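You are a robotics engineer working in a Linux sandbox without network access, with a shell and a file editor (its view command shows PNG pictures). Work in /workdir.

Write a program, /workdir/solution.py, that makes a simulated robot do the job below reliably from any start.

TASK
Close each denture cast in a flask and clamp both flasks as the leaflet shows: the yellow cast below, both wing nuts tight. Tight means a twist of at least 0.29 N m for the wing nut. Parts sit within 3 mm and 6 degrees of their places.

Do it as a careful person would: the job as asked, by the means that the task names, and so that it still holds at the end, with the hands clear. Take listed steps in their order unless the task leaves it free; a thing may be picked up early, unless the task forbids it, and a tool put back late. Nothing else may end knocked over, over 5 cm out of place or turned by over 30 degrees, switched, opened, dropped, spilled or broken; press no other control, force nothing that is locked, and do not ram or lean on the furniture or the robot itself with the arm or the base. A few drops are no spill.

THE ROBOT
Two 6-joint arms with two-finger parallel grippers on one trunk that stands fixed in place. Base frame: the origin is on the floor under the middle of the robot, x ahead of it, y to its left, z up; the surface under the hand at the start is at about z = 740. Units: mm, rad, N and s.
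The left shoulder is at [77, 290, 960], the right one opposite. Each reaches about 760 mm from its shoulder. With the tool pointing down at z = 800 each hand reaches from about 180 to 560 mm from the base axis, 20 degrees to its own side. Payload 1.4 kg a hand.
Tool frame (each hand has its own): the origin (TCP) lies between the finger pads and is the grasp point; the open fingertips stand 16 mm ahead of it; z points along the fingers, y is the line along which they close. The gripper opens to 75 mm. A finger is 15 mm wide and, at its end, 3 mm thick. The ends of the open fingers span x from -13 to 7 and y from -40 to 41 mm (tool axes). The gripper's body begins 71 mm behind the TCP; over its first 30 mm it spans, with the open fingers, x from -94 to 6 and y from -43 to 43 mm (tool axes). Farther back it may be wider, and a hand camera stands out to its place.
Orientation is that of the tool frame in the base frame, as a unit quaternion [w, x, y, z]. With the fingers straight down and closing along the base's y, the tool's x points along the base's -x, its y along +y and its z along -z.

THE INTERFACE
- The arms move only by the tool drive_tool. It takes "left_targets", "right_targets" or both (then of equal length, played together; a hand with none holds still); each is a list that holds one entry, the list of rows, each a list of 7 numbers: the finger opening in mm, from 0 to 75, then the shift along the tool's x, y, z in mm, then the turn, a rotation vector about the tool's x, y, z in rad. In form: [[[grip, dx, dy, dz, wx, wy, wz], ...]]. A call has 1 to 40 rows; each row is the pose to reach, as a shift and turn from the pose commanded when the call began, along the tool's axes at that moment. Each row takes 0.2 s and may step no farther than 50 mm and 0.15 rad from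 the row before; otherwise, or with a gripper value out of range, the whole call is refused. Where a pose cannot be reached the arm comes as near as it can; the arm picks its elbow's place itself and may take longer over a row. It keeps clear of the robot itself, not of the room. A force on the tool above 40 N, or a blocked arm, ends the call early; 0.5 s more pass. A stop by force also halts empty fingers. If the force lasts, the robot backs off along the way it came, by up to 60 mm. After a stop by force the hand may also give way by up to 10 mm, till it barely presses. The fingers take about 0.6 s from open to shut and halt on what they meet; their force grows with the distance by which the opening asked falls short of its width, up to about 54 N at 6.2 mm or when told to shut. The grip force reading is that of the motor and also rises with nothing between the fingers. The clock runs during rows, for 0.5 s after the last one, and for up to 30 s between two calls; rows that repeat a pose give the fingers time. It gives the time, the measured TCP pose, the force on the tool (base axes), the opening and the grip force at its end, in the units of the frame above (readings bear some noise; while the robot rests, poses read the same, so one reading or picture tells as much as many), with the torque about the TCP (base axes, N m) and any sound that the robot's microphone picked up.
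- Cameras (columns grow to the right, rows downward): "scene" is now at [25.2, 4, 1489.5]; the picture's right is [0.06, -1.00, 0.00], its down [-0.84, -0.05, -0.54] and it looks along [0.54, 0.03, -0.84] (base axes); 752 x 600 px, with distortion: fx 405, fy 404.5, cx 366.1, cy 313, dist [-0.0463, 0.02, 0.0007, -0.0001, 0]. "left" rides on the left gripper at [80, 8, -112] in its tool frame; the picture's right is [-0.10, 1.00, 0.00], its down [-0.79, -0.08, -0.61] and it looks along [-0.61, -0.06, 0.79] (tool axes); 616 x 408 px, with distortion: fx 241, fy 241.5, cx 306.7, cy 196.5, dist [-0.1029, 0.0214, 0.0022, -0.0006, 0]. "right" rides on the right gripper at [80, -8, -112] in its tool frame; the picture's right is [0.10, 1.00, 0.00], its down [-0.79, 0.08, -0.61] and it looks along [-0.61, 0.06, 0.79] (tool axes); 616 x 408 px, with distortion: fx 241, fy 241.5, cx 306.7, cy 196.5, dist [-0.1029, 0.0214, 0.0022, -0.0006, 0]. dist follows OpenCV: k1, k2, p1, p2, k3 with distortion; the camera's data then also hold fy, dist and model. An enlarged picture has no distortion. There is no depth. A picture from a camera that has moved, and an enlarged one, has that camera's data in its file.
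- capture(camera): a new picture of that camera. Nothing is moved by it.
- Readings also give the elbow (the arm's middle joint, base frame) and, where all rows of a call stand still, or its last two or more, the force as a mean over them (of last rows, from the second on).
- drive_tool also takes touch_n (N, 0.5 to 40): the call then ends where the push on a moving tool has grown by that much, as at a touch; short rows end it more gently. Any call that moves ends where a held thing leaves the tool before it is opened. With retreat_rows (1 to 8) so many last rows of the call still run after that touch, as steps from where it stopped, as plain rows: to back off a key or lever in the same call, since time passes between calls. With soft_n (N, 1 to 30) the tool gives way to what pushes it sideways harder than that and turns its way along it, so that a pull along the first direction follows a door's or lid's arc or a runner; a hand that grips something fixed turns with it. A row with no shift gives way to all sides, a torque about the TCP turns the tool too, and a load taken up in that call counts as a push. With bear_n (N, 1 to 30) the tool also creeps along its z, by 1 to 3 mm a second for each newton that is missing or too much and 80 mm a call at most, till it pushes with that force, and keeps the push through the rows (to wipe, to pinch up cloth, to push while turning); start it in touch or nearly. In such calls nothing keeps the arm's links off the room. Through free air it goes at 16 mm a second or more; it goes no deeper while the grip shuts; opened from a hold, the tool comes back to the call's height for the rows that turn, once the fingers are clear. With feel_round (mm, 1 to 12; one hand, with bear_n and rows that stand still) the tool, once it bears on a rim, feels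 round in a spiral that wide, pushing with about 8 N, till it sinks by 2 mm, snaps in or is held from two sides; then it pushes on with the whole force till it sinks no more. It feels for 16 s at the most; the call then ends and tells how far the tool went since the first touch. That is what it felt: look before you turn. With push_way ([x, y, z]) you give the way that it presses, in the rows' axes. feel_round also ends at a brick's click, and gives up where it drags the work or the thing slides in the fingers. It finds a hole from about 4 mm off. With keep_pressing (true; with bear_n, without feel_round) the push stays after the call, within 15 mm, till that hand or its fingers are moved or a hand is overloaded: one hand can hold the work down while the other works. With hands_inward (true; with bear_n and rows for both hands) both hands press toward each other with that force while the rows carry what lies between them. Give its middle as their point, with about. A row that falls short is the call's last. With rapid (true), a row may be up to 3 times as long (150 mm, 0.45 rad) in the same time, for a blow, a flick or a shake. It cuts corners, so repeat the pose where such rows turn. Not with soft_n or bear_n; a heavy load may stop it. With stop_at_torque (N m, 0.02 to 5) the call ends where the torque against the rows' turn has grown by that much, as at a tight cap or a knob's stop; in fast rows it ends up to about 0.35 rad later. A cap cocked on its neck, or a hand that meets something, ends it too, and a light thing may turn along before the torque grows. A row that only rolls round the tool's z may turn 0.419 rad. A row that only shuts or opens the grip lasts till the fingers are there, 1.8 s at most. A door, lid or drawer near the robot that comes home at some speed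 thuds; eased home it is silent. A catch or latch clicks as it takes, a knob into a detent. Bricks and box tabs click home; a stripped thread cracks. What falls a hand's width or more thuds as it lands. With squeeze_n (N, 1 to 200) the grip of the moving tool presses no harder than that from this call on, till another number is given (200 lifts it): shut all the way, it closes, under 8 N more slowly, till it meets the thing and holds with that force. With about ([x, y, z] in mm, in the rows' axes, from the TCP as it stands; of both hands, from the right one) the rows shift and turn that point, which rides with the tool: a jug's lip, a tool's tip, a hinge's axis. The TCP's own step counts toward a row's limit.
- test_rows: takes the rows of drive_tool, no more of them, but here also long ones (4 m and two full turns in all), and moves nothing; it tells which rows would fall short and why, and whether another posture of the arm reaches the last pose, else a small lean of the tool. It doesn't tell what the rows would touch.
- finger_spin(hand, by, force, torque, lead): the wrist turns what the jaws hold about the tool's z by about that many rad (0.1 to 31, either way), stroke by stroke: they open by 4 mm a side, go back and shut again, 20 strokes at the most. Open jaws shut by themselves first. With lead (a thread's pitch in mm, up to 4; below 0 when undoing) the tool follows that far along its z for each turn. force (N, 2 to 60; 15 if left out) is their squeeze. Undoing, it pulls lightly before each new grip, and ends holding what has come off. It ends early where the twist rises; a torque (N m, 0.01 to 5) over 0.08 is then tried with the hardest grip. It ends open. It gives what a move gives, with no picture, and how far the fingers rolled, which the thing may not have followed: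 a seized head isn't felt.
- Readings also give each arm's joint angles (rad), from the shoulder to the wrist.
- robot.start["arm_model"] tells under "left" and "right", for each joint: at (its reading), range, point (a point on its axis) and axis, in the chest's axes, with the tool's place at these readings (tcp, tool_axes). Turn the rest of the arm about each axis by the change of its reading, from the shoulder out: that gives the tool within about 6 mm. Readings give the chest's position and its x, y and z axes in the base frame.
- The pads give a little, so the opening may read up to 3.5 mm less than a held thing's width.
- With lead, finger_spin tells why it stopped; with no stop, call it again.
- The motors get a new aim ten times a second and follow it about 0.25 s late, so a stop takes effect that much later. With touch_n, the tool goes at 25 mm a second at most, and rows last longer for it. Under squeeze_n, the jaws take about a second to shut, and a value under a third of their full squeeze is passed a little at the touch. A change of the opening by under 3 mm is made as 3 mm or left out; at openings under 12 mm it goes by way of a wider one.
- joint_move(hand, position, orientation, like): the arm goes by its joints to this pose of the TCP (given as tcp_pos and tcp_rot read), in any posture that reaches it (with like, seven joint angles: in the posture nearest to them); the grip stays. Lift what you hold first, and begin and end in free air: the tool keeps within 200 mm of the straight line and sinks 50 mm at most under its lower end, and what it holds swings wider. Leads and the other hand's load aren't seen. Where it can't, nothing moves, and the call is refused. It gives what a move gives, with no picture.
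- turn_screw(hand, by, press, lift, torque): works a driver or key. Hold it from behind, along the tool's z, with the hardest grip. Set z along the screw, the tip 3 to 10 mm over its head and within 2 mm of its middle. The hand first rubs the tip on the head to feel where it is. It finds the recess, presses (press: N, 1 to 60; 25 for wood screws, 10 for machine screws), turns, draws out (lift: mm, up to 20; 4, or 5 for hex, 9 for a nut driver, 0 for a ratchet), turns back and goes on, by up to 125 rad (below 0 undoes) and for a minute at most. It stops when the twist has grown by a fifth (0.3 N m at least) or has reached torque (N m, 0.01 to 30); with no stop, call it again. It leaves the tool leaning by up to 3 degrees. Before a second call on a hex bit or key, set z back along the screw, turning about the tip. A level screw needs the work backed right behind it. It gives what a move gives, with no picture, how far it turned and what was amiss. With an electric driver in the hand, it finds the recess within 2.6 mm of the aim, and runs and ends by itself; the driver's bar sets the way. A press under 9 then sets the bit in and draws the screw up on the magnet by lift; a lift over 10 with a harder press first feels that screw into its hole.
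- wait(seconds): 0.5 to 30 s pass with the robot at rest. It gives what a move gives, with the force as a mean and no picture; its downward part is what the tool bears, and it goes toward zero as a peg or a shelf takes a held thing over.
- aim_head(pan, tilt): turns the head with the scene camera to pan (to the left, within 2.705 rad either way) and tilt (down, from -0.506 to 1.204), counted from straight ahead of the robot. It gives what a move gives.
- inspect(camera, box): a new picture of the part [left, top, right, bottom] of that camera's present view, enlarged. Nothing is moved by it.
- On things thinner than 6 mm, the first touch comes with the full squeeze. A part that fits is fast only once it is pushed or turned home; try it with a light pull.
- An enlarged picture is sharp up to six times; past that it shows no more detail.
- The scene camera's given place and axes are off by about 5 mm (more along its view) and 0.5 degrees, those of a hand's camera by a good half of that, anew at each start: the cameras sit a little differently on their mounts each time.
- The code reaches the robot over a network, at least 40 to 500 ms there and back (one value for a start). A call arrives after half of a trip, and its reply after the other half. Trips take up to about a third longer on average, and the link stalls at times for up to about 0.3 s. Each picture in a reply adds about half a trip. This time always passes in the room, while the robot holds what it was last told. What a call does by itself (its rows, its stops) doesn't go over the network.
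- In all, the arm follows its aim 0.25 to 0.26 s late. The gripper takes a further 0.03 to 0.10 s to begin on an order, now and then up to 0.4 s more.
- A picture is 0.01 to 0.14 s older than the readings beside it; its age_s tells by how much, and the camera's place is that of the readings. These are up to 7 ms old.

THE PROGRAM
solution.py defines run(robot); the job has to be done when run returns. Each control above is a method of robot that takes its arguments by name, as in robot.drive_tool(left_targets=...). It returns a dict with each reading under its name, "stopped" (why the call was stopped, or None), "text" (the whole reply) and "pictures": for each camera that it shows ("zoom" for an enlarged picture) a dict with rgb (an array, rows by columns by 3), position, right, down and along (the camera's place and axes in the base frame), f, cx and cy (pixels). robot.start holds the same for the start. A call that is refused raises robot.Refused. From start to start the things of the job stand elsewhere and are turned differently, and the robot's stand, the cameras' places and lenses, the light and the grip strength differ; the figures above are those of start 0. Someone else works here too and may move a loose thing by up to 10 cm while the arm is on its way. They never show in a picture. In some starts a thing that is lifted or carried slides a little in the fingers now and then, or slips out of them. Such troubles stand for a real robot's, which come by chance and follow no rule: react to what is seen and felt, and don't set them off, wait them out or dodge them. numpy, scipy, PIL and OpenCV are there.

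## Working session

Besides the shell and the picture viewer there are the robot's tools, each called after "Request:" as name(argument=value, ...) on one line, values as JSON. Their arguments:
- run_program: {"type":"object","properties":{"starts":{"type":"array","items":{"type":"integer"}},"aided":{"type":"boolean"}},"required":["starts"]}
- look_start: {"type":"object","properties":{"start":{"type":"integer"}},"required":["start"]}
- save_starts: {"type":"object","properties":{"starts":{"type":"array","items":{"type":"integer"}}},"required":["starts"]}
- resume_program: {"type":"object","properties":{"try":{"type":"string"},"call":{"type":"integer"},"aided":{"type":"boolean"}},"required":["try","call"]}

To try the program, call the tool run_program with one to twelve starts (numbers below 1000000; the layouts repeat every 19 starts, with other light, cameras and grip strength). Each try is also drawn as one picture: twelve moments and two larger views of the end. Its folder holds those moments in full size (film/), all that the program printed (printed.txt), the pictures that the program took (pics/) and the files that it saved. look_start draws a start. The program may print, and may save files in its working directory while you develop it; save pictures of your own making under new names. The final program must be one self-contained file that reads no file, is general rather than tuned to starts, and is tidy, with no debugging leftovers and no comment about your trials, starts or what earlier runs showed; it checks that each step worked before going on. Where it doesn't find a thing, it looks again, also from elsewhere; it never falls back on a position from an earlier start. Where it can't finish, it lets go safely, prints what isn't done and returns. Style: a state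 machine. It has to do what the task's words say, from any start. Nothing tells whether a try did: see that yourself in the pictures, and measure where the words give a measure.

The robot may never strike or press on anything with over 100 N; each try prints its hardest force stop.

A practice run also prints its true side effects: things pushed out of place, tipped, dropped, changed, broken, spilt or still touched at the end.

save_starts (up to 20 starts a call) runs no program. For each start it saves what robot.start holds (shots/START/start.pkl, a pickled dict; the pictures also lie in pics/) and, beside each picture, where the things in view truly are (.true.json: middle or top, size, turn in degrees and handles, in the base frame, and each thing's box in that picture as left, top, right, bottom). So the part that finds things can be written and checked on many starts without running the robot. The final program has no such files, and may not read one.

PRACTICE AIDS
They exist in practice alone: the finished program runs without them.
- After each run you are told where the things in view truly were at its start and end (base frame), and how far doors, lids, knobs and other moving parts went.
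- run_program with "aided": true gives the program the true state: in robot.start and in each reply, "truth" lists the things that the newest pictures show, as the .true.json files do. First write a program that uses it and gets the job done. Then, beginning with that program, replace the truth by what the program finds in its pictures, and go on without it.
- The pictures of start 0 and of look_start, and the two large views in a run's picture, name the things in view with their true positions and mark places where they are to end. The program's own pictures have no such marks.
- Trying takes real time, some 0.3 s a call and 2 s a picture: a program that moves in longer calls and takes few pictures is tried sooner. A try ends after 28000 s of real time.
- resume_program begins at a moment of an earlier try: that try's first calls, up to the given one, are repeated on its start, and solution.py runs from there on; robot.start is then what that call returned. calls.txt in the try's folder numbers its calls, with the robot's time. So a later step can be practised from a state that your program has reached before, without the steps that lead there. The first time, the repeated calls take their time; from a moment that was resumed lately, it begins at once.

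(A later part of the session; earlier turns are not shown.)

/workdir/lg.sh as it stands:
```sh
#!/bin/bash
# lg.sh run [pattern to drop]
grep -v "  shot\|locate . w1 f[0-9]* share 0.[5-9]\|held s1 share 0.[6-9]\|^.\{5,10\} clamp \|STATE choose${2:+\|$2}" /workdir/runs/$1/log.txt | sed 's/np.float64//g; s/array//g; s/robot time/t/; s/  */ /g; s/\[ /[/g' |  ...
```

```bash
cd /workdir; ./lg.sh 041_start94 '  f [lr]' | awk 'NR>0' | cut -c1-220 | sed -n '1,400p' | grep -n "" | sed -n '150,330p'
```

```text
150:1209 c326 STATE leave t 773.3
151:1217 c329 STATE check t 778.3
152:1219 c330 judge s1.2 share 0.71 seen 143 [-0.3 -0.1 -0.2 0.7 -0.3 -0.3]
153:1219 c330 SITS blue cast [0.7 0.6 -0.3 1.1 0.1 0.2] [342.9 -22.0 819.1] None
154:1221 c330 MOVE ('ring', 'left', (1.3), 'p', 0, ([278.0, 142.0]), True)
155:1221 c330 STATE take t 778.3
156:1254 c340 at grasp [-1.5 1.8 -0.2 -0.6 -0.4 -0.2]
157:1256 c341 gripped ring 5.9 of 3.9 force 56.7
158:1260 c343 STATE put_on t 809.8
159:1290 c348 line up [3.3 1.2 -1.8 -0.7 -0.6 0.2] step [0.0 0.0 0.0 -4.4 16.4 3.4]
160:1293 c350 line up [-3.2 4.6 -0.2 -0.0 1.2 -0.2] step [0.0 0.0 0.0 18.7 3.7 -4.3]
161:1297 c352 line up [-1.7 2.4 -0.4 -0.5 0.9 0.3] step [0.0 0.0 0.0 10.4 3.2 3.9]
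162:1301 c354 line up [-0.7 0.7 -0.8 -1.0 0.6 -0.0] step [0.0 0.0 0.0 3.5 0.0 0.0]
163:1306 c356 line up [-0.6 0.5 -0.8 -1.0 0.6 -0.0] step [0.0 0.0 0.0 0.0 0.0 0.0]
164:1310 c357 lowered [-0.8 0.5 0.8 -1.4 0.1 -0.1] [-1.3 0.4 2.6]
165:1312 c358 seen [-0.0 0.1 0.0 -1.2 -0.1 0.1] None
166:1312 c358 STATE leave t 838.9
167:1323 c361 STATE check t 844.9
168:1324 c362 judge s1.2 share 0.83 seen 157 [0.0 0.1 -0.1 -0.9 -0.2 -0.3]
169:1324 c362 SITS ring [-0.0 -0.0 0.1 -0.3 0.1 0.4] [343.6 -21.4 834.6] None
170:1324 c362 MOVE ('lid', 'right', (0.5), 'p', 0, ([259.0, -490.0]), True)
171:1324 c362 STATE take t 844.9
172:1344 c370 at grasp [0.8 1.0 0.0 0.1 -0.1 0.0]
173:1345 c371 gripped lid 13.9 of 14 force 56.9
174:1349 c373 STATE put_on t 869.6
175:1368 c376 locate r w1 f241 share 0.44 seen 620 [-0.2 0.4 0.3 -0.1 0.2 -0.1]
176:1379 c378 locate r w1 f584 share 0.31 seen 219 [-3.7 -0.5 -0.6 -0.1 -0.0 -0.0]
177:1379 c378 locate r w3 f584 share 0.30 seen 222 [-3.6 -4.0 -1.0 0.6 0.0 -0.3]
178:1380 c378 locate r w9 f584 share 0.35 seen 221 [-3.7 -5.3 -1.1 0.9 0.0 -0.2]
179:1380 c378 line up [4.1 2.4 2.2 0.5 1.6 -0.1] step [0.0 4.6 -19.2 0.0 -4.0 0.0]
180:1384 c380 locate r w1 f569 share 0.22 seen 227 [-1.1 0.6 -0.0 0.0 0.0 0.0]
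181:1384 c380 locate r w3 f569 share 0.24 seen 220 [-1.4 0.8 0.1 -0.0 0.0 0.0]
182:1384 c380 locate r w9 f569 share 0.22 seen 243 [0.4 -5.1 0.9 1.2 1.2 -0.2]
183:1385 c380 TROUBLE Trouble('the lid or its seat does not show')
184:1385 c380 STATE recover t 887.9
185:1385 c380 STATE put_on t 887.9
186:1390 c381 locate r w1 f241 share 0.18 seen 349 [0.7 0.5 -0.4 -0.0 -0.2 -0.0]
187:1391 c381 locate r w3 f241 share 0.40 seen 373 [3.0 1.1 -0.2 -0.0 -0.1 0.0]
188:1391 c381 locate r w9 f241 share 0.44 seen 379 [4.1 0.6 0.3 0.1 0.1 0.0]
189:1399 c383 locate r w1 f600 share 0.39 seen 210 [0.3 0.2 -0.0 0.0 0.0 -0.0]
190:1399 c383 locate r w3 f600 share 0.39 seen 209 [0.4 0.2 0.0 0.0 0.0 -0.0]
191:1400 c383 locate r w9 f600 share 0.20 seen 224 [-2.8 -2.6 -0.8 -0.0 0.2 -0.1]
192:1400 c383 line up [5.0 1.8 -11.7 1.3 -1.8 -0.2] step [0.0 27.5 0.0 -18.0 -9.9 -3.8]
193:1404 c385 locate r w1 f591 share 0.38 seen 210 [-0.0 -0.0 0.1 -0.0 0.0 0.0]
194:1404 c385 locate r w3 f591 share 0.26 seen 218 [-0.8 -0.7 -0.3 -0.0 0.0 0.0]
195:1405 c385 locate r w9 f591 share 0.19 seen 220 [-2.7 -2.7 -0.6 -0.0 0.3 -0.1]
196:1405 c385 line up [1.6 1.3 -3.6 1.2 -0.9 -0.2] step [0.0 13.8 -8.6 0.0 0.0 0.0]
197:1410 c387 locate r w1 f595 share 0.37 seen 210 [0.2 -0.0 0.0 0.0 0.0 -0.0]
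198:1411 c387 locate r w3 f595 share 0.37 seen 213 [0.3 -0.1 -0.0 0.0 0.0 -0.0]
199:1412 c387 locate r w9 f595 share 0.24 seen 220 [-0.3 -1.2 -1.3 0.1 0.2 0.0]
200:1412 c387 line up [1.6 1.1 -2.5 1.2 -1.0 -0.2] step [0.0 11.0 -8.3 0.0 0.0 0.0]
201:1416 c389 locate r w1 f603 share 0.32 seen 213 [0.2 -0.1 -0.1 -0.0 0.0 0.0]
202:1417 c389 locate r w3 f603 share 0.19 seen 217 [-0.4 -1.1 -0.1 -0.0 0.0 0.0]
203:1417 c389 locate r w9 f603 share 0.22 seen 195 [-1.0 -2.0 -1.8 0.2 0.2 -0.1]
204:1417 c389 line up [1.4 0.7 1.5 1.2 -1.0 -0.3] step [0.0 0.0 -5.8 0.0 -2.5 -4.3]
205:1421 c391 locate r w1 f600 share 0.37 seen 208 [-0.1 -0.0 -0.1 0.0 0.0 -0.0]
206:1422 c391 locate r w3 f600 share 0.37 seen 209 [-0.1 -0.0 -0.2 0.0 0.0 -0.0]
207:1422 c391 locate r w9 f600 share 0.27 seen 213 [-0.7 0.8 -0.2 -0.2 0.1 0.1]
208:1422 c391 line up [0.6 0.7 1.4 1.3 -0.7 0.2] step [0.0 0.0 -4.0 0.0 0.0 0.0]
209:1426 c393 locate r w1 f572 share 0.32 seen 258 [-0.1 -0.4 0.0 -0.0 0.0 -0.0]
210:1427 c393 locate r w3 f572 share 0.32 seen 258 [-0.1 -0.3 0.1 -0.0 0.0 -0.0]
211:1427 c393 locate r w9 f572 share 0.37 seen 227 [-4.7 0.1 0.9 -0.1 0.9 -0.0]
212:1427 c393 line up [-2.0 -1.3 -1.1 1.0 -0.3 0.2] step [0.0 0.0 9.9 0.0 0.0 0.0]
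213:1431 c395 locate r w1 f608 share 0.37 seen 206 [-0.0 0.4 -0.1 0.0 0.0 0.0]
214:1431 c395 locate r w3 f608 share 0.37 seen 206 [0.1 0.5 -0.2 0.0 0.0 -0.0]
215:1432 c395 locate r w9 f608 share 0.28 seen 209 [-0.5 1.4 -0.3 -0.2 0.1 0.0]
216:1432 c395 line up [1.3 1.3 2.2 1.3 -0.7 0.2] step [0.0 0.0 -8.0 0.0 0.0 0.0]
217:1436 c397 locate r w1 f584 share 0.37 seen 241 [-0.7 0.5 -0.1 -0.0 -0.0 -0.0]
218:1437 c397 locate r w3 f584 share 0.38 seen 241 [-0.7 0.6 -0.2 -0.0 0.0 -0.0]
219:1438 c397 locate r w9 f584 share 0.38 seen 240 [-0.6 0.8 -0.3 -0.0 0.0 -0.0]
220:1438 c397 line up [-0.5 -0.3 0.4 1.3 -0.6 0.3] step [0.0 0.0 0.0 0.0 0.0 0.0]
221:1443 c398 lowered [-0.1 -0.8 -5.1 1.2 -0.7 0.2] [-2.9 -3.1 2.6]
222:1445 c399 locate r w1 f600 share 0.33 seen 214 [0.6 -0.3 0.1 0.0 0.0 -0.0]
223:1445 c399 locate r w3 f600 share 0.24 seen 218 [0.1 0.3 0.3 0.0 0.0 0.0]
224:1446 c399 locate r w9 f600 share 0.21 seen 219 [-0.6 0.8 0.1 -0.1 0.0 0.1]
225:1446 c399 seen [-0.6 -0.6 -5.2 0.7 -1.4 0.3] None
226:1452 c401 locate r w1 f591 share 0.37 seen 219 [0.2 -0.1 -0.0 0.0 0.0 -0.0]
227:1453 c401 locate r w3 f591 share 0.21 seen 219 [-4.3 0.1 0.1 0.0 0.4 0.0]
228:1453 c401 locate r w9 f591 share 0.27 seen 227 [-3.6 -4.7 0.7 -0.0 1.0 -0.0]
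229:1453 c401 line up [0.5 0.4 -1.1 1.2 -2.2 0.2] step [0.0 0.0 0.0 0.0 0.0 0.0]
230:1458 c402 lowered [0.6 0.4 -5.6 1.3 -2.1 0.2] [-2.9 -2.9 2.4]
231:1460 c403 locate r w1 f603 share 0.20 seen 219 [-0.2 -0.2 -0.2 0.0 0.0 -0.0]
232:1460 c403 locate r w3 f603 share 0.24 seen 215 [-0.7 -0.6 -1.0 0.1 -0.0 -0.1]
233:1460 c403 locate r w9 f603 share 0.25 seen 219 [-0.3 -0.5 -1.7 0.1 0.1 -0.1]
234:1460 c403 TROUBLE Trouble('the lid or its seat does not show')
235:1460 c403 STATE recover t 921.4
236:1466 c404 STATE put_on t 924.3
237:1474 c405 locate r w1 f241 share 0.49 seen 306 [0.2 -0.1 -0.1 0.0 -0.0 -0.0]
238:1482 c407 locate r w1 f591 share 0.38 seen 208 [0.2 -0.3 0.0 -0.0 0.0 -0.0]
239:1483 c407 locate r w3 f591 share 0.15 seen 219 [-2.4 -2.8 -0.2 -0.1 0.1 -0.0]
240:1483 c407 locate r w9 f591 share 0.21 seen 207 [-3.5 -3.6 -0.2 -0.1 0.1 -0.1]
241:1483 c407 line up [1.4 0.4 -3.5 1.1 -1.2 0.2] step [0.0 12.1 -6.0 0.0 -2.7 3.1]
242:1488 c409 locate r w1 f591 share 0.36 seen 214 [-0.2 0.5 0.0 0.0 0.0 0.0]
243:1488 c409 locate r w3 f591 share 0.21 seen 215 [-1.0 -0.2 -0.2 0.0 0.0 0.0]
244:1488 c409 locate r w9 f591 share 0.17 seen 228 [-2.2 -1.6 -1.0 0.0 0.3 -0.0]
245:1489 c409 line up [0.5 -0.2 -0.2 0.9 -1.0 0.0] step [0.0 0.0 0.0 0.0 0.0 0.0]
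246:1495 c410 lowered [0.4 -0.6 -6.0 0.8 -1.1 0.0] [-3.5 -4.1 2.8]
247:1497 c411 locate r w1 f599 share 0.35 seen 220 [0.2 0.2 0.2 0.0 -0.0 0.0]
248:1498 c411 locate r w3 f599 share 0.18 seen 202 [-1.2 -1.8 -0.3 -0.0 0.1 0.0]
249:1499 c411 locate r w9 f599 share 0.28 seen 216 [-0.9 -0.6 -0.7 0.1 -0.1 -0.1]
250:1499 c411 seen [0.1 -0.9 -6.3 0.3 -1.0 -0.1] None
251:1509 c413 locate r w1 f600 share 0.35 seen 209 [0.2 -0.1 -0.1 0.0 0.0 -0.0]
252:1510 c413 locate r w3 f600 share 0.20 seen 218 [-0.8 -1.0 -0.6 0.0 0.0 -0.0]
253:1510 c413 locate r w9 f600 share 0.22 seen 201 [-0.9 -2.0 -0.8 0.3 0.5 -0.1]
254:1510 c413 line up [1.8 0.6 -0.9 0.7 -1.9 -0.3] step [0.0 5.3 -6.9 0.0 -4.9 -5.3]
255:1516 c415 locate r w1 f591 share 0.35 seen 217 [0.0 0.0 -0.0 -0.0 -0.0 -0.0]
256:1517 c415 locate r w3 f591 share 0.30 seen 218 [-0.3 -0.3 -0.2 -0.0 0.0 0.0]
257:1517 c415 locate r w9 f591 share 0.35 seen 221 [-2.5 -0.1 1.1 0.0 1.3 -0.0]
258:1518 c415 line up [1.1 1.0 -0.6 1.0 -1.8 -0.2] step [0.0 4.8 -6.5 0.0 0.0 -2.2]
259:1524 c417 locate r w1 f591 share 0.35 seen 214 [0.0 -0.3 0.0 -0.0 -0.0 -0.0]
260:1524 c417 locate r w3 f591 share 0.23 seen 215 [-0.6 -0.3 -0.1 0.0 0.1 0.0]
261:1525 c417 locate r w9 f591 share 0.16 seen 222 [-2.3 0.9 -1.3 0.0 0.2 0.1]
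262:1526 c417 line up [0.8 0.4 -0.9 0.9 -1.6 0.1] step [0.0 4.5 -4.2 0.0 0.0 3.0]
263:1531 c419 locate r w1 f591 share 0.35 seen 212 [-0.0 -0.0 0.0 -0.0 -0.0 -0.0]
264:1531 c419 locate r w3 f591 share 0.35 seen 212 [-0.0 -0.0 0.0 -0.0 -0.0 -0.0]
265:1532 c419 locate r w9 f591 share 0.17 seen 229 [-1.9 -1.2 -1.4 0.2 0.2 0.1]
266:1532 c419 line up [0.8 0.3 -1.0 0.9 -1.6 0.1] step [0.0 0.0 0.0 0.0 0.0 0.0]
267:1538 c420 lowered [0.9 -0.3 -6.0 0.7 -1.6 -0.1] [-1.6 -3.4 3.0]
268:1540 c421 locate r w1 f600 share 0.32 seen 227 [0.3 -0.1 0.1 0.0 -0.0 -0.0]
269:1541 c421 locate r w3 f600 share 0.33 seen 227 [0.3 -0.1 0.3 0.0 -0.0 -0.0]
270:1541 c421 locate r w9 f600 share 0.26 seen 218 [-0.6 -0.7 -0.4 0.1 -0.0 -0.1]
271:1541 c421 seen [0.7 -0.3 -6.1 0.3 -2.1 -0.1] None
272:1550 c423 locate r w1 f576 share 0.31 seen 279 [-1.2 1.0 -0.2 0.0 0.0 0.0]
273:1550 c423 locate r w3 f576 share 0.33 seen 276 [-1.5 1.0 -0.4 0.0 -0.0 0.0]
274:1551 c423 locate r w9 f576 share 0.34 seen 267 [-1.3 1.2 -0.6 -0.0 0.1 -0.0]
275:1551 c423 line up [0.8 -0.1 -3.4 1.0 -2.9 -0.0] step [0.0 -34.5 67.9 -59.5 -3.3 0.0]
276:1555 c425 locate r w1 f603 share 0.35 seen 200 [-0.0 -0.1 -0.1 -0.0 0.0 0.0]
277:1556 c425 locate r w3 f603 share 0.16 seen 189 [-2.1 -2.6 -0.1 -0.0 0.1 0.0]
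278:1556 c425 locate r w9 f603 share 0.26 seen 203 [-1.7 1.3 -0.7 -0.3 -0.1 0.2]
279:1556 c425 line up [1.2 1.1 1.8 -0.2 -1.4 -0.0] step [0.0 0.0 -7.1 0.0 0.0 0.0]
280:1562 c427 locate r w1 f580 share 0.25 seen 235 [-0.8 -0.3 -0.2 -0.0 -0.0 -0.0]
281:1562 c427 locate r w3 f580 share 0.23 seen 224 [-1.0 -0.3 -0.2 -0.1 -0.0 0.0]
282:1562 c427 locate r w9 f580 share 0.27 seen 229 [-1.0 0.4 -0.4 -0.2 -0.1 0.3]
283:1562 c427 TROUBLE Trouble('the lid or its seat does not show')
284:1562 c427 STATE recover t 957.6
285:1566 c428 STATE put_aside t 960.3
286:1590 c435 STATE survey t 975.2
287:1599 c439 survey missing []
288:1600 c439 MOVE ('lid', 'right', (1.2), 'p', 0, ([448.0, -201.0]), True)
289:1600 c439 STATE take t 981.2
290:1615 c447 at grasp [1.4 0.2 0.7 0.1 0.5 0.0]
291:1616 c448 gripped lid 13.9 of 14 force 57.1
292:1620 c450 STATE put_on t 1002.5
293:1644 c454 locate r w1 f577 share 0.27 seen 215 [-0.4 0.5 -0.3 -0.1 0.0 0.0]
294:1645 c454 locate r w3 f577 share 0.23 seen 207 [-1.9 1.1 -0.6 -0.2 -0.0 0.1]
295:1645 c454 locate r w9 f577 share 0.33 seen 224 [0.6 -0.1 -1.6 0.2 0.1 -0.1]
296:1645 c454 TROUBLE Trouble('the lid or its seat does not show')
297:1645 c454 STATE recover t 1014.6
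298:1645 c454 STATE put_on t 1014.6
299:1652 c455 locate r w1 f241 share 0.48 seen 323 [0.3 0.3 -0.0 0.0 0.1 -0.0]
300:1660 c457 locate r w1 f577 share 0.35 seen 236 [0.4 0.2 -0.0 0.0 0.0 -0.0]
301:1660 c457 locate r w3 f577 share 0.30 seen 229 [0.1 0.4 -0.1 0.0 0.0 0.0]
302:1661 c457 locate r w9 f577 share 0.35 seen 231 [0.6 0.4 -0.6 0.1 0.1 -0.1]
303:1661 c457 line up [2.0 1.8 -8.7 1.1 -1.4 -0.2] step [0.0 21.5 0.0 -10.1 0.0 -2.4]
304:1665 c459 locate r w1 f577 share 0.36 seen 218 [0.0 -0.4 0.0 -0.0 0.0 -0.0]
305:1666 c459 locate r w3 f577 share 0.36 seen 219 [0.0 -0.4 0.0 -0.0 0.0 -0.0]
306:1666 c459 locate r w9 f577 share 0.31 seen 216 [-0.8 -0.9 -0.2 0.1 -0.0 -0.2]
307:1666 c459 line up [-0.3 -0.5 -0.9 0.7 -0.9 0.2] step [0.0 0.0 0.0 0.0 0.0 0.0]
308:1671 c460 lowered [0.0 -0.7 -5.6 0.7 -0.8 0.1] [-1.5 -4.0 3.1]
309:1673 c461 locate r w1 f592 share 0.36 seen 189 [0.5 0.1 -0.0 0.0 0.0 -0.0]
310:1673 c461 locate r w3 f592 share 0.29 seen 190 [0.1 0.4 0.4 0.0 0.0 0.0]
311:1674 c461 locate r w9 f592 share 0.24 seen 183 [-1.4 0.5 0.5 0.0 -0.1 0.1]
312:1674 c461 held s1 share 0.59 seen 150 [0.0 -0.0 -0.0 0.0 0.0 -0.0]
313:1674 c461 seen [-0.5 -0.8 -5.6 0.6 -0.9 0.1] None
314:1682 c463 locate r w1 f581 share 0.37 seen 214 [-0.7 0.3 -0.0 -0.0 0.0 0.0]
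315:1683 c463 locate r w3 f581 share 0.38 seen 215 [-0.7 0.4 -0.1 -0.0 0.0 0.0]
316:1683 c463 locate r w9 f581 share 0.35 seen 214 [-1.7 -0.2 -0.5 0.1 -0.1 -0.1]
317:1683 c463 line up [2.1 1.3 -5.4 1.4 -1.9 0.2] step [0.0 12.8 0.0 -10.2 0.0 5.9]
318:1688 c465 locate r w1 f566 share 0.35 seen 235 [-0.1 0.3 -0.0 -0.0 -0.0 0.0]
319:1688 c465 locate r w3 f566 share 0.22 seen 229 [-1.2 -0.7 -0.5 0.0 0.0 0.0]
320:1688 c465 locate r w9 f566 share 0.24 seen 219 [-1.4 1.6 -0.3 -0.3 -0.1 0.2]
321:1688 c465 line up [-0.8 -1.0 -3.9 0.7 -1.2 -0.2] step [0.0 7.2 5.3 0.0 0.0 0.0]
322:1693 c467 locate r w1 f604 share 0.40 seen 183 [-0.0 0.4 -0.1 -0.0 -0.0 0.0]
323:1693 c467 locate r w3 f604 share 0.40 seen 183 [-0.1 0.4 -0.3 0.0 -0.0 -0.0]
324:1693 c467 locate r w9 f604 share 0.35 seen 181 [-0.5 0.0 -0.6 0.1 0.1 -0.1]
325:1693 c467 line up [1.9 1.3 2.8 0.5 -1.3 -0.3] step [0.0 0.0 -9.7 0.0 0.0 0.0]
326:1698 c469 locate r w1 f574 share 0.36 seen 218 [-0.5 0.3 -0.0 -0.0 0.0 0.0]
327:1698 c469 locate r w3 f574 share 0.37 seen 218 [-0.6 0.1 -0.1 0.0 0.0 0.0]
328:1698 c469 locate r w9 f574 share 0.37 seen 218 [-0.7 0.0 -0.2 0.0 -0.0 0.0]
329:1699 c469 held s1 share 0.59 seen 149 [-0.0 -0.1 -0.1 -0.2 0.2 -0.1]
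330:1699 c469 line up [-0.4 -0.7 0.4 0.5 -1.1 -0.2] step [0.0 0.0 0.0 0.0 0.0 0.0]
```

```bash
cd /workdir; ./lg.sh 041_start94 '  f [lr]' | cut -c1-220 | grep -n "" | sed -n '108,152p'; ls runs/041_start94 | head -50; cat dev/v.py
```

```text
108: 960 c244 MOVE ('lid', 'right', (0.3), 'p', 0, ([457.0, -409.0]), True)
109: 960 c244 STATE take t 602.2
110: 973 c252 at grasp [-0.9 -0.8 -1.2 0.5 0.2 -0.1]
111: 974 c253 gripped lid 13.6 of 14 force 57.0
112: 978 c255 STATE put_on t 624.0
113:1017 c259 line up [5.3 1.1 -1.3 1.0 -0.3 -0.0] step [0.0 0.0 0.0 -16.7 -13.5 0.0]
114:1020 c261 line up [1.0 0.1 -0.3 0.7 1.0 0.1] step [0.0 0.0 0.0 0.0 -4.0 -5.3]
115:1024 c263 line up [0.8 0.4 -0.4 1.1 1.0 0.3] step [0.0 0.0 -4.0 0.0 0.0 6.1]
116:1027 c265 line up [-1.3 -0.3 -1.2 0.8 -0.3 -0.1] step [0.0 0.0 4.3 0.0 3.3 0.0]
117:1030 c267 line up [-0.8 -0.8 -1.3 0.6 -0.5 -0.1] step [0.0 0.0 4.4 0.0 0.0 0.0]
118:1034 c269 line up [-0.1 -0.4 -0.7 0.7 -0.5 -0.1] step [0.0 0.0 0.0 0.0 0.0 0.0]
119:1038 c270 lowered [1.1 0.6 -0.3 1.1 -1.0 -0.3] [-1.9 -2.3 1.5]
120:1039 c271 seen [1.0 0.5 -0.7 1.0 -0.8 -0.2] None
121:1039 c271 STATE leave t 654.9
122:1046 c274 STATE check t 660.6
123:1047 c275 judge s1.2 share 0.88 seen 156 [-0.1 0.2 -0.1 1.0 -0.4 -0.1]
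124:1047 c275 SITS lid [1.1 0.3 -0.6 -0.0 -0.4 -0.1] [344.6 -22.5 802.9] None
125:1049 c275 MOVE ('bottom', 'left', (1.1), 'p', 0, ([514.0, 255.0]), True)
126:1049 c275 STATE take t 660.6
127:1070 c286 at grasp [0.9 0.0 -0.6 0.1 -1.6 0.1]
128:1071 c287 gripped bottom 8.8 of 7.1 force 56.9
129:1076 c289 held s1 share 0.58 seen 240 [0.9 -5.2 0.9 0.0 0.3 4.5]
130:1076 c289 STATE put_on t 691.5
131:1104 c293 line up [3.8 -1.3 -3.2 -1.0 -1.3 -1.4] step [0.0 5.8 0.0 -15.0 3.2 -24.3]
132:1108 c295 line up [-0.1 -0.7 -1.8 -1.9 -0.5 0.1] step [0.0 0.0 0.0 0.0 0.0 0.0]
133:1112 c296 lowered [1.4 -2.2 0.1 -2.0 -0.7 0.1] [1.4 -1.9 -3.0]
134:1114 c297 seen [1.4 -1.2 -0.0 -0.6 -0.4 -0.3] None
135:1114 c297 STATE leave t 711.4
136:1122 c300 STATE check t 717.5
137:1123 c301 judge s1.2 share 0.78 seen 222 [-0.1 -0.1 -0.9 -0.3 -0.4 -0.2]
138:1123 c301 SITS bottom [1.5 -1.1 0.8 -0.3 -0.0 -0.1] [343.6 -21.4 812.0] None
139:1123 c301 MOVE ('blue cast', 'right', (2.8), 'p', 0, ([273.0, -357.0]), True)
140:1123 c301 STATE take t 717.5
141:1142 c311 at grasp [0.6 -0.5 -0.2 -0.7 1.6 0.1]
142:1144 c312 gripped blue cast 60.5 of 61 force 21.6
143:1149 c314 STATE put_on t 744.1
144:1190 c318 line up [4.7 0.4 -12.8 1.2 -1.5 0.4] step [0.0 31.0 0.0 -14.2 -13.2 8.5]
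145:1195 c320 line up [0.3 -0.4 -5.1 1.2 -0.2 0.0] step [0.0 13.2 0.0 0.0 0.0 5.6]
146:1199 c322 line up [0.4 -0.3 -3.9 1.2 -0.3 -0.1] step [0.0 9.8 0.0 0.0 -2.2 0.0]
147:1202 c324 line up [-0.0 0.3 0.4 1.3 -0.2 -0.1] step [0.0 0.0 0.0 0.0 0.0 0.0]
148:1207 c325 lowered [0.7 1.4 0.0 1.8 -0.9 -0.2] [-0.3 -2.8 4.4]
149:1209 c326 seen [0.4 0.5 -0.6 1.7 -0.3 -0.0] None
150:1209 c326 STATE leave t 773.3
151:1217 c329 STATE check t 778.3
152:1219 c330 judge s1.2 share 0.71 seen 143 [-0.3 -0.1 -0.2 0.7 -0.3 -0.3]
calls.txt
ck1005_put_aside.pkl
ck1005_recover.pkl
ck100_put_on.pkl
ck1012_survey.pkl
ck1016_choose.pkl
ck1016_take.pkl
ck1026_put_on.pkl
ck102_recover.pkl
ck1046_put_on.pkl
ck1046_recover.pkl
ck1051_recover.pkl
ck1052_put_on.pkl
ck106_survey.pkl
ck1084_put_aside.pkl
ck1084_recover.pkl
ck1091_survey.pkl
ck1095_choose.pkl
ck1095_take.pkl
ck1104_put_on.pkl
ck110_choose.pkl
ck110_take.pkl
ck1151_put_on.pkl
ck1151_recover.pkl
ck1166_recover.pkl
ck1167_put_on.pkl
ck1180_put_aside.pkl
ck1180_recover.pkl
ck1188_survey.pkl
ck1192_choose.pkl
ck1192_take.pkl
ck1201_put_on.pkl
ck120_put_on.pkl
ck1241_put_on.pkl
ck1241_recover.pkl
ck1273_put_on.pkl
ck1273_recover.pkl
ck1325_give_up.pkl
ck1333_finish.pkl
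ck141_leave.pkl
ck144_check.pkl
ck145_choose.pkl
ck145_take.pkl
ck155_put_on.pkl
ck169_leave.pkl
ck172_check.pkl
ck173_choose.pkl
ck173_take.pkl
ck183_set_down.pkl
ck190_choose.pkl
# v.py run n1 n2 ... : overlay shots
from see import *
from dbg import draw,sheet
import pickle,sys
def loadshot(run,n):
    jpg,f,c,T,bs,truth=pickle.load(open(f'/workdir/runs/{run}/s{int(n):03d}.pkl','rb'))
    v=View.__new__(View);v.rgb=cv2.imdecode(jpg,1).astype(np.float32);v.f,v.centre=f,c;v.size=np.array(v.rgb.shape[1::-1]);v.camera=Frame(T);v.bench=np.array(BENCH);v.pyramid={}
    B=[Body(k,T,FINGERS[1 if s else -1] if k=='finger' else PALM if k=='palm' else None) for k,T,s in bs]
    return v,B,truth
if __name__=='__main__':
    run=sys.argv[1];ims=[]
    for n in sys.argv[2:]:
        raw=n.endswith('r');v,B,_=loadshot(run,n.rstrip('r'))
        im=draw(v,[] if raw else [b for b in B if b.kind!='palm'],2,False,B);cv2.putText(im,n,(5,40),0,1.5,(255,0,0),3);ims.append(im)
    k=len(ims);cols=1 if k==1 else 2 if k<=4 else 3
    sheet(ims,cols,*((1100,800) if k==1 else (640,460) if k<=4 else (460,340)))
```

```bash
cd /workdir; cat dev/act.py
```

```text
from plan import *
# ---------------------------------------------------------------- what the hands do

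SQUEEZE = {'yellow cast': 25, 'blue cast': 25, 'spring': 25}
# Twists beyond the wrist's friction, N m; the job asks for 0.29.
SNUG, NEARLY_TIGHT, TIGHT = 0.12, 0.42, 0.5
NUT_OPENING, NUT_GRIP_HEIGHT, THREAD_PITCH, YOKE_TOP = 62.0, 21.0, 1.5, 183.3
SHAKES = np.array([(3, 0, 0, 0, -0.02, 0), (-3, 0, 0, 0, 0.02, 0), (0, 3, 0, 0.02, 0, 0.01),
                   (0, -3, 0, -0.02, 0, -0.01), (0, 0, 0, 0, 0, 0)])


def weighing(*spread):
    return np.sqrt(information(spread))


class Screw:
    """A nut on its post, the arm that turns it, and the last and the greatest twist that it resisted with."""

    def __init__(self, arm, nut):
        self.arm, self.nut = arm, nut
        self.heading, self.twist, self.most, self.idle = heading_from(arm, arm.tool()), 0.0, 0.0, []

    def grip(self, heading):
        """The tool's pose on the nut at a heading."""
        if self.arm.held:
            return self.nut.T @ pose(rot_z(heading - self.heading)) @ inv(self.arm.hold)
        return self.nut.T @ pose(rot_z(heading - self.wings()) @ DOWN, NUT_GRIP_HEIGHT * UP)

    def wings(self):
        out = self.arm.outward(self.nut.T[:3, 3])
        return yaw_of(self.nut.T) - math.atan2(out[1], out[0])

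    def start_over(self):
        """Sets the heading to the earliest one of a stroke that is in line with the wings."""
        self.heading = HALF_STROKE - (HALF_STROKE - self.wings()) % math.pi

    def advance(self, heading):
        angle = heading - self.heading
        self.nut.move(self.nut.T @ pose(rot_z(angle), (0, 0, THREAD_PITCH * angle / (2 * math.pi))))
        self.heading = heading

    def height(self):
        return self.nut.T[2, 3] - TABLE - YOKE_TOP

    def feel(self, reading):
        """Takes in a reading of the twist; while the nut runs free, that is the wrist's friction."""
        self.twist = max(reading - np.median(self.idle), self.twist - 0.15)
        if self.height() > 3:
            self.idle.append(reading)
        elif self.height() < 1.5:
            self.most = max(self.most, self.twist)

    def step(self, twist):
        """How far to turn before feeling the twist again."""
        if max(self.twist, self.most) > 0.08:
            return rad(np.clip(50 * (twist - max(self.twist, self.most)), 8, 20))
        return rad(100 if self.height() > 1.5 else 50)


class Hands:
    """The arms' skills.  Each raises Trouble if its check fails."""

    def __init__(self, robot):
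        self.bench, self.drive = Bench(), Drive(robot)
        self.eyes, self.arms = Eyes(robot, self.bench), self.drive.arms

    def other(self, arm):
        return self.arms[arm is self.arms[0]]

    def travel(self, arm, goal, short=0.0):
        """Goes round what is in the way to a posture or tool pose, or stops that far short of it."""
        goal = arm.nearest(goal) if goal.ndim == 2 else goal
        if leeway(goal) < -0.03:
            raise Trouble('a pose is out of reach')
        other = self.other(arm)
        cloud = np.vstack([self.bench.cloud(), hand_points(other, other.tool(), other.opening)])
        doubt = math.sqrt(np.trace(arm.camera(goal)[1][:3, :3]))
        stops = [arm.q, *way_to(arm, goal, self.bench, cloud, 15 + doubt)]
        end = arm.tool(goal)[:3, 3]
        while short and len(stops) > 1 and norm(arm.tool(stops[-1])[:3, 3] - end) < short:
            step = stops[-2] - stops[-1]
            stops[-1:] = [stops[-1] + 0.03 * unit(step)] if norm(step) > 0.03 else []
        legs = [swing(arm, a, b) for a, b in zip(stops, stops[1:])]
        if legs:
            self.drive.follow({arm: np.vstack([np.vstack([leg, leg[-1]]) for leg in legs])[:-1]})

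    def park(self, *arms):
        for arm in arms:
            if norm(arm.q - PARKED[arm.side]) > 0.2:
                self.travel(arm, PARKED[arm.side])

    def slide(self, arm, T, stride=12.0, free=True):
        self.drive.follow({arm: straight(arm, T, stride)}, free)

    def rise(self, arm, height):
        self.slide(arm, shift(z=height) @ arm.tool(), free=False)

    def settle(self, arm, T, weights, tries=3):
        for _ in range(tries):
            tool = arm.tool()
            step = correction(arm.q, arm.motion(tool[:3, 3]), gap(T, tool), weights)
            if not step.any():
                break
            self.drive.follow({arm: (arm.q + step)[None]})

    def let_go(self, arm, opening):
        """Opens the hand without strain in the arm; returns what it held."""
        part, arm.held, arm.load_sag = arm.held, None, np.zeros(6)
        part.move(arm.tool() @ arm.hold)
        self.drive.relax([arm])
        self.drive.grip([arm], min(opening, 75.0))
        return part

    def scout(self, spot):
        """Looks for lost parts round a spot on the table with a hand's camera."""
        move = vantage(self.arms, spot, self.bench.cloud())
        log('SCOUT', spot, move and (move.arm.name, move.goal[:3, 3]))  #DBG
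        if move:
            self.park(self.other(move.arm))
            move.arm.grip = 75.0
            self.travel(move.arm, move.goal)
            self.eyes.look_around(move.arm)

    def approach(self, arm, part, grasp):
        """Brings the open fingers round a part."""
        eyes = self.eyes
        clearance = part.cloud[:, 2].max() + 9 - apply(part.T @ grasp.T, (0, 0, 16))[2]
        self.slide(arm, raised(part.T @ grasp.T, clearance))
        if not eyes.look_at(arm, [part], around_hand(arm, part)):
            eyes.look_around(arm, part)
            raise Trouble(f'the {part.kind} is not where it was')
        self.settle(arm, raised(part.T @ grasp.T, clearance), weighing(1.5, 1.5, 5, 3, 3, 2))
        self.slide(arm, part.T @ grasp.T, 8)
        self.settle(arm, part.T @ grasp.T, weighing(1.2, 1.2, 1.2, 3, 3, 2), 3)
        miss = gap(inv(part.T @ grasp.T) @ arm.tool(), np.eye(4))
        log('at grasp', deg(miss))  #DBG
        if norm(miss[:3]) > 6:
            self.rise(arm, 45)
            raise Trouble(f'the fingers did not get round the {part.kind}')
        return miss

    def take(self, move):
        arm, part, grasp = move.arm, move.part, move.grasp
        self.park(self.other(arm))
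        arm.grip, planned = grasp.opening, part.T
        cloud = self.bench.cloud()
        above = [arm.joints(raised(part.T @ grasp.T, z)) for z in (75, 60, 45)]
        self.travel(arm, next((q for q in above if leeway(q) > 0.02 and travel_room(arm, q, cloud) > 12),
                              raised(part.T @ grasp.T, 45)))
        self.eyes.look_around(arm, part)
        if part not in self.bench.loose or norm(gap(part.T, planned) * (1, 1, 1, 60, 60, 60)) > 12:
            raise Trouble(f'the {part.kind} has been moved')
        miss = self.approach(arm, part, grasp)
        self.drive.grip([arm], 0.0, SQUEEZE.get(part.kind, 200))
        log('gripped', part.kind, arm.opening, 'of', grasp.width, 'force', DBG['reply'][arm.name + '_finger_force'])  #DBG
        self.bench.loose.remove(part)
        arm.held, arm.hold = part, inv(grasp.closed @ nudged(np.eye(4), miss * (1, 0, 1, 0, 1, 0)))
        low = arm.tool()
        if -5 < arm.opening - grasp.width < 4:
            self.rise(arm, 28)
            if self.eyes.feel_out(arm, self.eyes.enlarged(arm.name, self.eyes.hand(arm), around_hand(arm, part))):
                return
            self.slide(arm, low, free=False)
        self.put_back(arm, grasp.opening)
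        raise Trouble(f'the {part.kind} is not well in the hand')

    def put_back(self, arm, opening):
        """Lets go of a part that stands on something, and looks where it is."""
        part = self.let_go(arm, opening)
        lay_flat(part, 10)
        self.bench.loose.append(part)
        self.rise(arm, 45)
        self.eyes.look_around(arm, part)

    def set_down(self, move):
        arm = move.arm
        self.travel(arm, shift(z=28) @ move.goal @ inv(arm.hold))
        self.eyes.look_around(arm)
        self.settle(arm, shift(z=28) @ move.goal @ inv(arm.hold), weighing(3, 3, 8, 2, 2, 4), 2)
        self.slide(arm, shift(z=-4) @ move.goal @ inv(arm.hold), 8, free=False)
        move.part.places.append(move.goal)
        self.put_back(arm, move.grasp.opening)

    def sight(self, arm, target):
        """Finds the held part's pose against the clamp and what is on it."""
        part, eyes = arm.held, self.eyes
        corners = part.shape.hull.corners
        points = np.vstack([apply(arm.tool() @ arm.hold, corners), apply(target, block(-35, 35, -35, 35, -25, 0)),
                            apply(shift(z=-20) @ target, corners)])
        view = eyes.enlarged(arm.name, eyes.hand(arm), points)
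        found = eyes.locate(arm, view, self.bench.stack)
        shot('at', view, self.bench.bodies + view.camera.riders)  #DBG
        if not (eyes.feel_out(arm, view) and (part.kind in ('plate', 'yoke') and eyes.overlook(arm) or found)):
            raise Trouble(f'the {part.kind} or its seat does not show')
        return arm.tool() @ arm.hold

    def miss_of(self, part, T, target):
        """The step from a part's pose to the nearest pose that is as good as the target."""
        miss = gap(target, T)
        if part.kind in ('spring', 'nut'):
            miss = gap(target @ pose(rot_z(yaw_of(T) - yaw_of(target))), T)
        return miss

    def line_up(self, arm, entry, hover):
        """Steers the held part to where lowering the upper arm alone takes it to the entry."""
        part = arm.held
        tolerance = 0.8 if part.kind in ('bottom', 'yellow cast', 'blue cast') else 0.5
        weights = weighing(tolerance, tolerance, 2.5, *[2.5 if part.kind == 'spring' else 1.3] * 2,
                           60 * tolerance / part.shape.radius)
        for _ in range(8):
            T = self.sight(arm, entry)
            J = arm.motion(T[:3, 3])
            arc = J[:, 1] / J[2, 1]
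            along_arc = np.eye(6) - np.outer(arc * (1, 1, 0, 1, 1, 1), np.eye(6)[2])
            miss = self.miss_of(part, T, entry) + hover * arc
            step = correction(arm.q, J, miss, weights @ along_arc)
            log('line up', deg(along_arc @ miss), 'step', step * 1000)  #DBG
            if not step.any():
                break
            self.drive.follow({arm: (arm.q + step)[None]})

    def lower(self, arm, entry, seat):
        """Lowers the held part into its entry by the upper arm alone, and leans on it."""
        T = arm.tool() @ arm.hold
        per_mm = -np.eye(6)[1] / arm.motion(T[:3, 3])[2, 1]
        inside, depth = T[2, 3] - entry[2, 3] + 1.5, min(entry[2, 3] - seat[2, 3], 7)
        path = arm.q + np.outer((inside / 2, inside, inside + depth), per_mm)
        aims = np.where(per_mm != 0, arm.aims(path), arm.aim)
        pressed = aims[-1] + arm.strain(-2 * UP, T[:3, 3])
        self.drive.send({arm: [aims[0], aims[1], aims[1], aims[2], pressed, pressed]})

    def sink(self, arm, seat):
        """Takes the held part down the posts in short steps, and shakes it where it sticks."""
        sticking = 0
        while sticking < 3:
            T = arm.tool() @ arm.hold
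            height = T[2, 3] - seat[2, 3]
            if height < 2.5:
                return
            depth = min(height + 1, 6 if sticking else 18)
            shakes = np.repeat(SHAKES, 2, 0) if sticking else np.zeros((0, 6))
            poses = [levelled(T, T[2, 3] - share * depth) for share in eased(depth, 7)]
            poses += [nudged(poses[-1], shake) for shake in shakes] + poses[-1:]
            path = reached(arm, [T @ inv(arm.hold) for T in poses])
            aims = arm.aims(path) + arm.strain(-2 * UP, T[:3, 3])
            self.drive.send({arm: [*aims[:-1], aims[-2]]})
            sunk = T[2, 3] - (arm.tool() @ arm.hold)[2, 3]
            log('sink', float(height), float(sunk), deg(gap(arm.tool() @ arm.hold, seat)), arm.force)  #DBG
            sticking = sticking + 1 if sunk < depth / 2 else 0

    def put_on(self, move):
        """Seats the held part on the clamp."""
        arm, part, seat = move.arm, move.part, move.goal
        entry = shift(z=STEPS[len(self.bench.clamp.riders)][2]) @ seat
        self.travel(arm, shift(z=13) @ entry @ inv(arm.hold), 90)
        self.eyes.look_around(arm)
        self.travel(arm, shift(z=13) @ entry @ inv(arm.hold))
        for _ in range(4):
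            self.line_up(arm, entry, 6)
            self.lower(arm, entry, seat)
            if entry[2, 3] > seat[2, 3] + 8:
                self.sink(arm, seat)
            log('lowered', deg(self.miss_of(part, arm.tool() @ arm.hold, seat)), arm.force)  #DBG
            miss = self.miss_of(part, self.sight(arm, seat), seat)
            log('seen   ', deg(miss), truth_near(part.middle))  #DBG
            if near_seat(part, miss * (1, 1, 1, 0.7, 0.7, 1)):
                return
            self.lift_off(move)
        raise Trouble(f'the {part.kind} does not go on')

    def leave(self, move):
        """Lets go of the part on the clamp."""
        self.bench.loose.append(self.let_go(move.arm, move.grasp.width + RELEASE + 2))
        self.rise(move.arm, max(25, STEPS[len(self.bench.clamp.riders)][2] - 15))

    def check(self, move):
        """Looks whether a part that was let go over the clamp sits as it should; if not, it stays loose."""
        arm, part, seat, bench = move.arm, move.part, move.goal, self.bench
        for guess in (part.T, seat, part.T):
            part.move(guess)
            points = np.vstack([part.cloud, part.cloud - 25 * UP, part.T[:3, 3] + block(-40, 40, -40, 40, 0, 0)])
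            view = self.eyes.look_at(arm, bench.stack, points)
            if (view and self.eyes.fit_part(view, part, information(np.ones(6)), (1.2, 3, 7), 0.52, 0.38)
                    and (part.T[2, 3] > seat[2, 3] - 6 or part.kind in ('spring', 'nut'))):
                break
            self.rise(arm, 12)
        else:
            bench.loose.remove(part)
            raise Trouble(f'the {part.kind} does not show on the clamp')
        miss = self.miss_of(part, part.T, seat)
        log('SITS', part.kind, deg(miss), part.T[:3, 3], truth_near(part.middle))  #DBG
        if not near_seat(part, miss) or part.kind == 'nut':
            raise Trouble(f'the {part.kind} sits badly')
        part.move(levelled(part.T, seat[2, 3]))
        bench.loose.remove(part)
        bench.clamp.riders.append(part)

    def lift_off(self, move):
        """Raises the held part over what guides it, if it is on the clamp."""
        arm = move.arm
        offset = (arm.tool() @ arm.hold)[:3, 3] - move.goal[:3, 3]
        height = STEPS[len(self.bench.clamp.riders)][2] + 9 - offset[2]
        if norm(offset[:2]) < 30 and height > 0:
            self.rise(arm, height)

    def lower_away(self, arm):
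        """Lowers what a hand still holds till it stands on something, and lets go."""
        path = straight(arm, shift(z=TABLE - 3 - (arm.tool() @ arm.hold)[2, 3]) @ arm.tool())
        try:
            self.drive.follow({arm: path}, False, touch_n=10)
        except Stopped:
            pass
        self.let_go(arm, arm.opening + 16)

    def free(self, arm):
        """Opens a hand that carries nothing, and raises it if it is at work."""
        if arm.opening > arm.grip + 2 or arm.grip == 0:
            self.drive.relax([arm])
            self.drive.grip([arm], min(arm.opening + 16, 75.0))
        if travel_room(arm, arm.q, self.bench.cloud()) < 12:
            self.rise(arm, 30)

    def roll(self, screw, start, end, stride):
        """The path on which the hand turns about a nut."""
        headings = start + eased(abs(end - start), stride) * (end - start)
        return reached(screw.arm, map(screw.grip, headings))

    def turn(self, screw, end, push=0.0):
        """Turns the gripped nut on to a heading; returns the twist that is read there."""
        arm, nut = screw.arm, screw.nut
        rapid = not push and screw.heading - end > rad(60)
        path = self.roll(screw, screw.heading, end, 0.3 if rapid else 0.11)
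        aims = arm.aims(path) + [arm.strain(-push * UP, nut.T[:3, 3], q) for q in path]
        try:
            self.drive.send({arm: [*aims, aims[-1], aims[-1]]}, rapid=rapid, stop_at_torque=0.9)
        except Stopped:
            end, screw.twist = heading_from(arm, arm.tool()), NEARLY_TIGHT
            raise
        finally:
            screw.advance(end)
        log('turn', round(math.degrees(end)), (arm.q - path[-1]) * 1000, arm.force, arm.torque * 100, arm.opening)  #DBG
        return arm.torque[2]

    def start_thread(self, move):
        """Gives the nut on the post's tip its first half turn, and tries it with a light pull."""
        arm, nut = move.arm, move.part
        nut.move(flat(*move.goal[:2, 3], yaw_of(nut.T), nut.T[2, 3]))
        screw = Screw(arm, nut)
        first = screw.heading
        for end in np.linspace(first, -HALF_STROKE, 4)[1:]:
            screw.idle.append(self.turn(screw, end, 5))
            if screw.idle[-1] > 0.4:
                self.turn(screw, first + 0.1)
                raise Trouble('the nut is cocked on its post')
        self.drive.relax([arm])
        low = arm.tool()[2, 3]
        self.rise(arm, 8)
        log('pull', arm.tool()[2, 3] - low, arm.force)  #DBG
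        if arm.tool()[2, 3] > low + 2.5:
            raise Trouble('the thread has not taken')
        threaded = nut.T
        self.let_go(arm, NUT_OPENING).move(threaded)
        self.bench.clamp.riders.append(nut)
        return screw

    def see_nut(self, screw):
        """Finds how a nut on its post stands and how far it has come down."""
        arm, nut = screw.arm, screw.nut
        points = np.vstack([around_hand(arm, nut), apply(nut.T, block(-35, 35, -35, 35, -25, 0))])
        view = self.eyes.look_at(arm, [body for body in self.bench.stack if body is not nut], points)
        expected = nut.T
        for turn in np.radians([0, 30, -30, 60, -60, 90]) if view else []:
            nut.move(expected @ pose(rot_z(turn)))
            if self.eyes.fit_part(view, nut, information((0.8, 0.8, 0.8, 0.5, 0.5, 7)), (1, 2), 0.5, 0.44):
                break
        else:
            nut.move(expected)
            raise Trouble('the nut does not show on its post')
        nut.move(levelled(nut.T, nut.T[2, 3]))
        log('nut', nut.T[:3, 3], math.degrees(yaw_of(nut.T)), truth_near(nut.middle))  #DBG

    def regrip(self, screw):
        """Takes a nut on its post between the wings, as early in the stroke as they allow."""
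        arm = screw.arm
        arm.grip = NUT_OPENING
        if norm(arm.tool()[:3, 3] - screw.grip(0)[:3, 3]) > 10:
            self.park(self.other(arm))
            screw.start_over()
            self.travel(arm, shift(z=32) @ screw.grip(screw.heading))
            self.eyes.look_around(arm)
            self.see_nut(screw)
            screw.start_over()
            self.settle(arm, shift(z=32) @ screw.grip(screw.heading), weighing(2, 2, 8, 4, 4, 6), 2)
            self.slide(arm, screw.grip(screw.heading), 8)
        for _ in range(4):
            screw.start_over()
            heading = heading_from(arm, arm.tool())
            if abs(heading - screw.heading) > rad(6):
                self.drive.follow({arm: self.roll(screw, heading, screw.heading, 0.3)}, False, rapid=True)
            self.see_nut(screw)
            if abs(wrap(screw.wings() - heading_from(arm, arm.tool()), math.pi)) < rad(9):
                break
        screw.heading = heading_from(arm, arm.tool())
        self.settle(arm, screw.grip(screw.heading), weighing(1.8, 1.8, 1.5, 3, 3, 5), 5)
        self.drive.grip([arm], 0.0)
        log('regrip', arm.opening, deg(gap(arm.tool(), screw.grip(screw.heading))))  #DBG
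        if not 15 < arm.opening < 23:
            raise Trouble('the fingers did not close on the nut')

    def wind(self, screw, twist):
        """Turns a nut on its post for one stroke, or till it resists with this twist."""
        self.regrip(screw)
        first = screw.heading  #DBG
        while screw.heading > -HALF_STROKE and screw.twist < twist:
            screw.feel(self.turn(screw, max(screw.heading - screw.step(twist), -HALF_STROKE)))
        self.drive.relax([screw.arm])
        self.drive.grip([screw.arm], NUT_OPENING)
        log('wound', round(math.degrees(first - screw.heading)), 'twist', float(screw.twist), 'height', float(screw.height()))  #DBG

    def rake(self, rake):
        """Draws a part nearer."""
        arm, part = rake.arm, rake.part
        self.park(self.other(arm))
        arm.grip, planned = rake.opening, part.T
        self.travel(arm, shift(z=45) @ rake.start())
        self.eyes.look_around(arm, part)
        if part not in self.bench.loose or norm(gap(part.T, planned) * (1, 1, 1, 60, 60, 60)) > 20:
            raise Trouble(f'the {part.kind} has been moved')
        self.slide(arm, shift(z=20) @ rake.start())
        self.settle(arm, shift(z=20) @ rake.start(), weighing(3, 3, 5, 4, 4, 4))
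        self.slide(arm, rake.start(), 8)
        self.settle(arm, rake.start(), weighing(3, 3, 1.5, 4, 4, 4))
        self.slide(arm, shift(*-(rake.length + 8) * rake.way) @ rake.start(), free=False)
        self.slide(arm, shift(*10 * rake.way + 45 * UP) @ arm.tool(), free=False)
        part.move(shift(*-rake.length * rake.way) @ part.T)

    def pull(self, drag):
        """Pulls the clamp to where the hands reach its top."""
        clamp, drive = self.bench.clamp, self.drive
        for arm in self.arms:
            arm.grip = 50.0
            self.travel(arm, drag.grips(clamp.T)[arm] @ shift(z=-62))
            if not self.eyes.look_around(arm, clamp):
                raise Trouble('the clamp is not where it was')
        grips = drag.grips(clamp.T)
        try:
            drive.follow({arm: straight(arm, grips[arm]) for arm in self.arms})
            for arm in self.arms:
                self.settle(arm, grips[arm], weighing(3, 3, 4, 4, 4, 4))
            drive.grip(self.arms, 0.0)
            log('posts', [arm.opening for arm in self.arms])  #DBG
            if not all(5 < arm.opening < 13 for arm in self.arms):
                raise Trouble('the hands did not get hold of the posts')
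            self.haul(drag)
        finally:
            drive.relax(self.arms)
            drive.grip(self.arms, 50.0)
            drive.follow({arm: straight(arm, arm.tool() @ shift(z=-58), 20) for arm in self.arms}, False)

    def haul(self, drag):
        """Moves the gripped clamp to its goal, aiming beyond it by what the arms fall short."""
        clamp = self.bench.clamp
        start, aim = clamp.T, drag.goal
        for _ in range(3):
            step = gap(aim, start)
            poses = [nudged(start, share * step) for share in eased(norm(step[:3]) + 70 * abs(step[5]), 10)]
            try:
                self.drive.follow({arm: reached(arm, [drag.grips(T)[arm] for T in poses]) for arm in self.arms}, False)
            finally:
                low, high = (apply(arm.tool(), (0, 0, -POST_GRIP_DEPTH))
                             for arm in sorted(self.arms, key=drag.posts.get))
                clamp.move(flat(*(low + high)[:2] / 2, math.atan2(*(high - low)[1::-1])))
            miss = gap(drag.goal, clamp.T)
            log('dragged', deg(miss), [arm.force for arm in self.arms])  #DBG
            if norm(miss[:2]) < 6 and abs(miss[5]) < rad(5):
                break
            start, aim = aim, nudged(aim, miss)


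def near_seat(part, miss):
    if part.kind == 'spring':
        return norm(miss[:2]) < 5 and abs(miss[2]) < 7
    return norm(miss[:2]) < 2.6 and abs(miss[2]) < 2.6 and norm(miss[3:]) < rad(4)


def around_hand(arm, part):
    """Points that frame a part and the fingertips."""
    return np.vstack([part.cloud[::5], apply(arm.tool(), block(-22, 22, -25, 25, 5, 25))])
```

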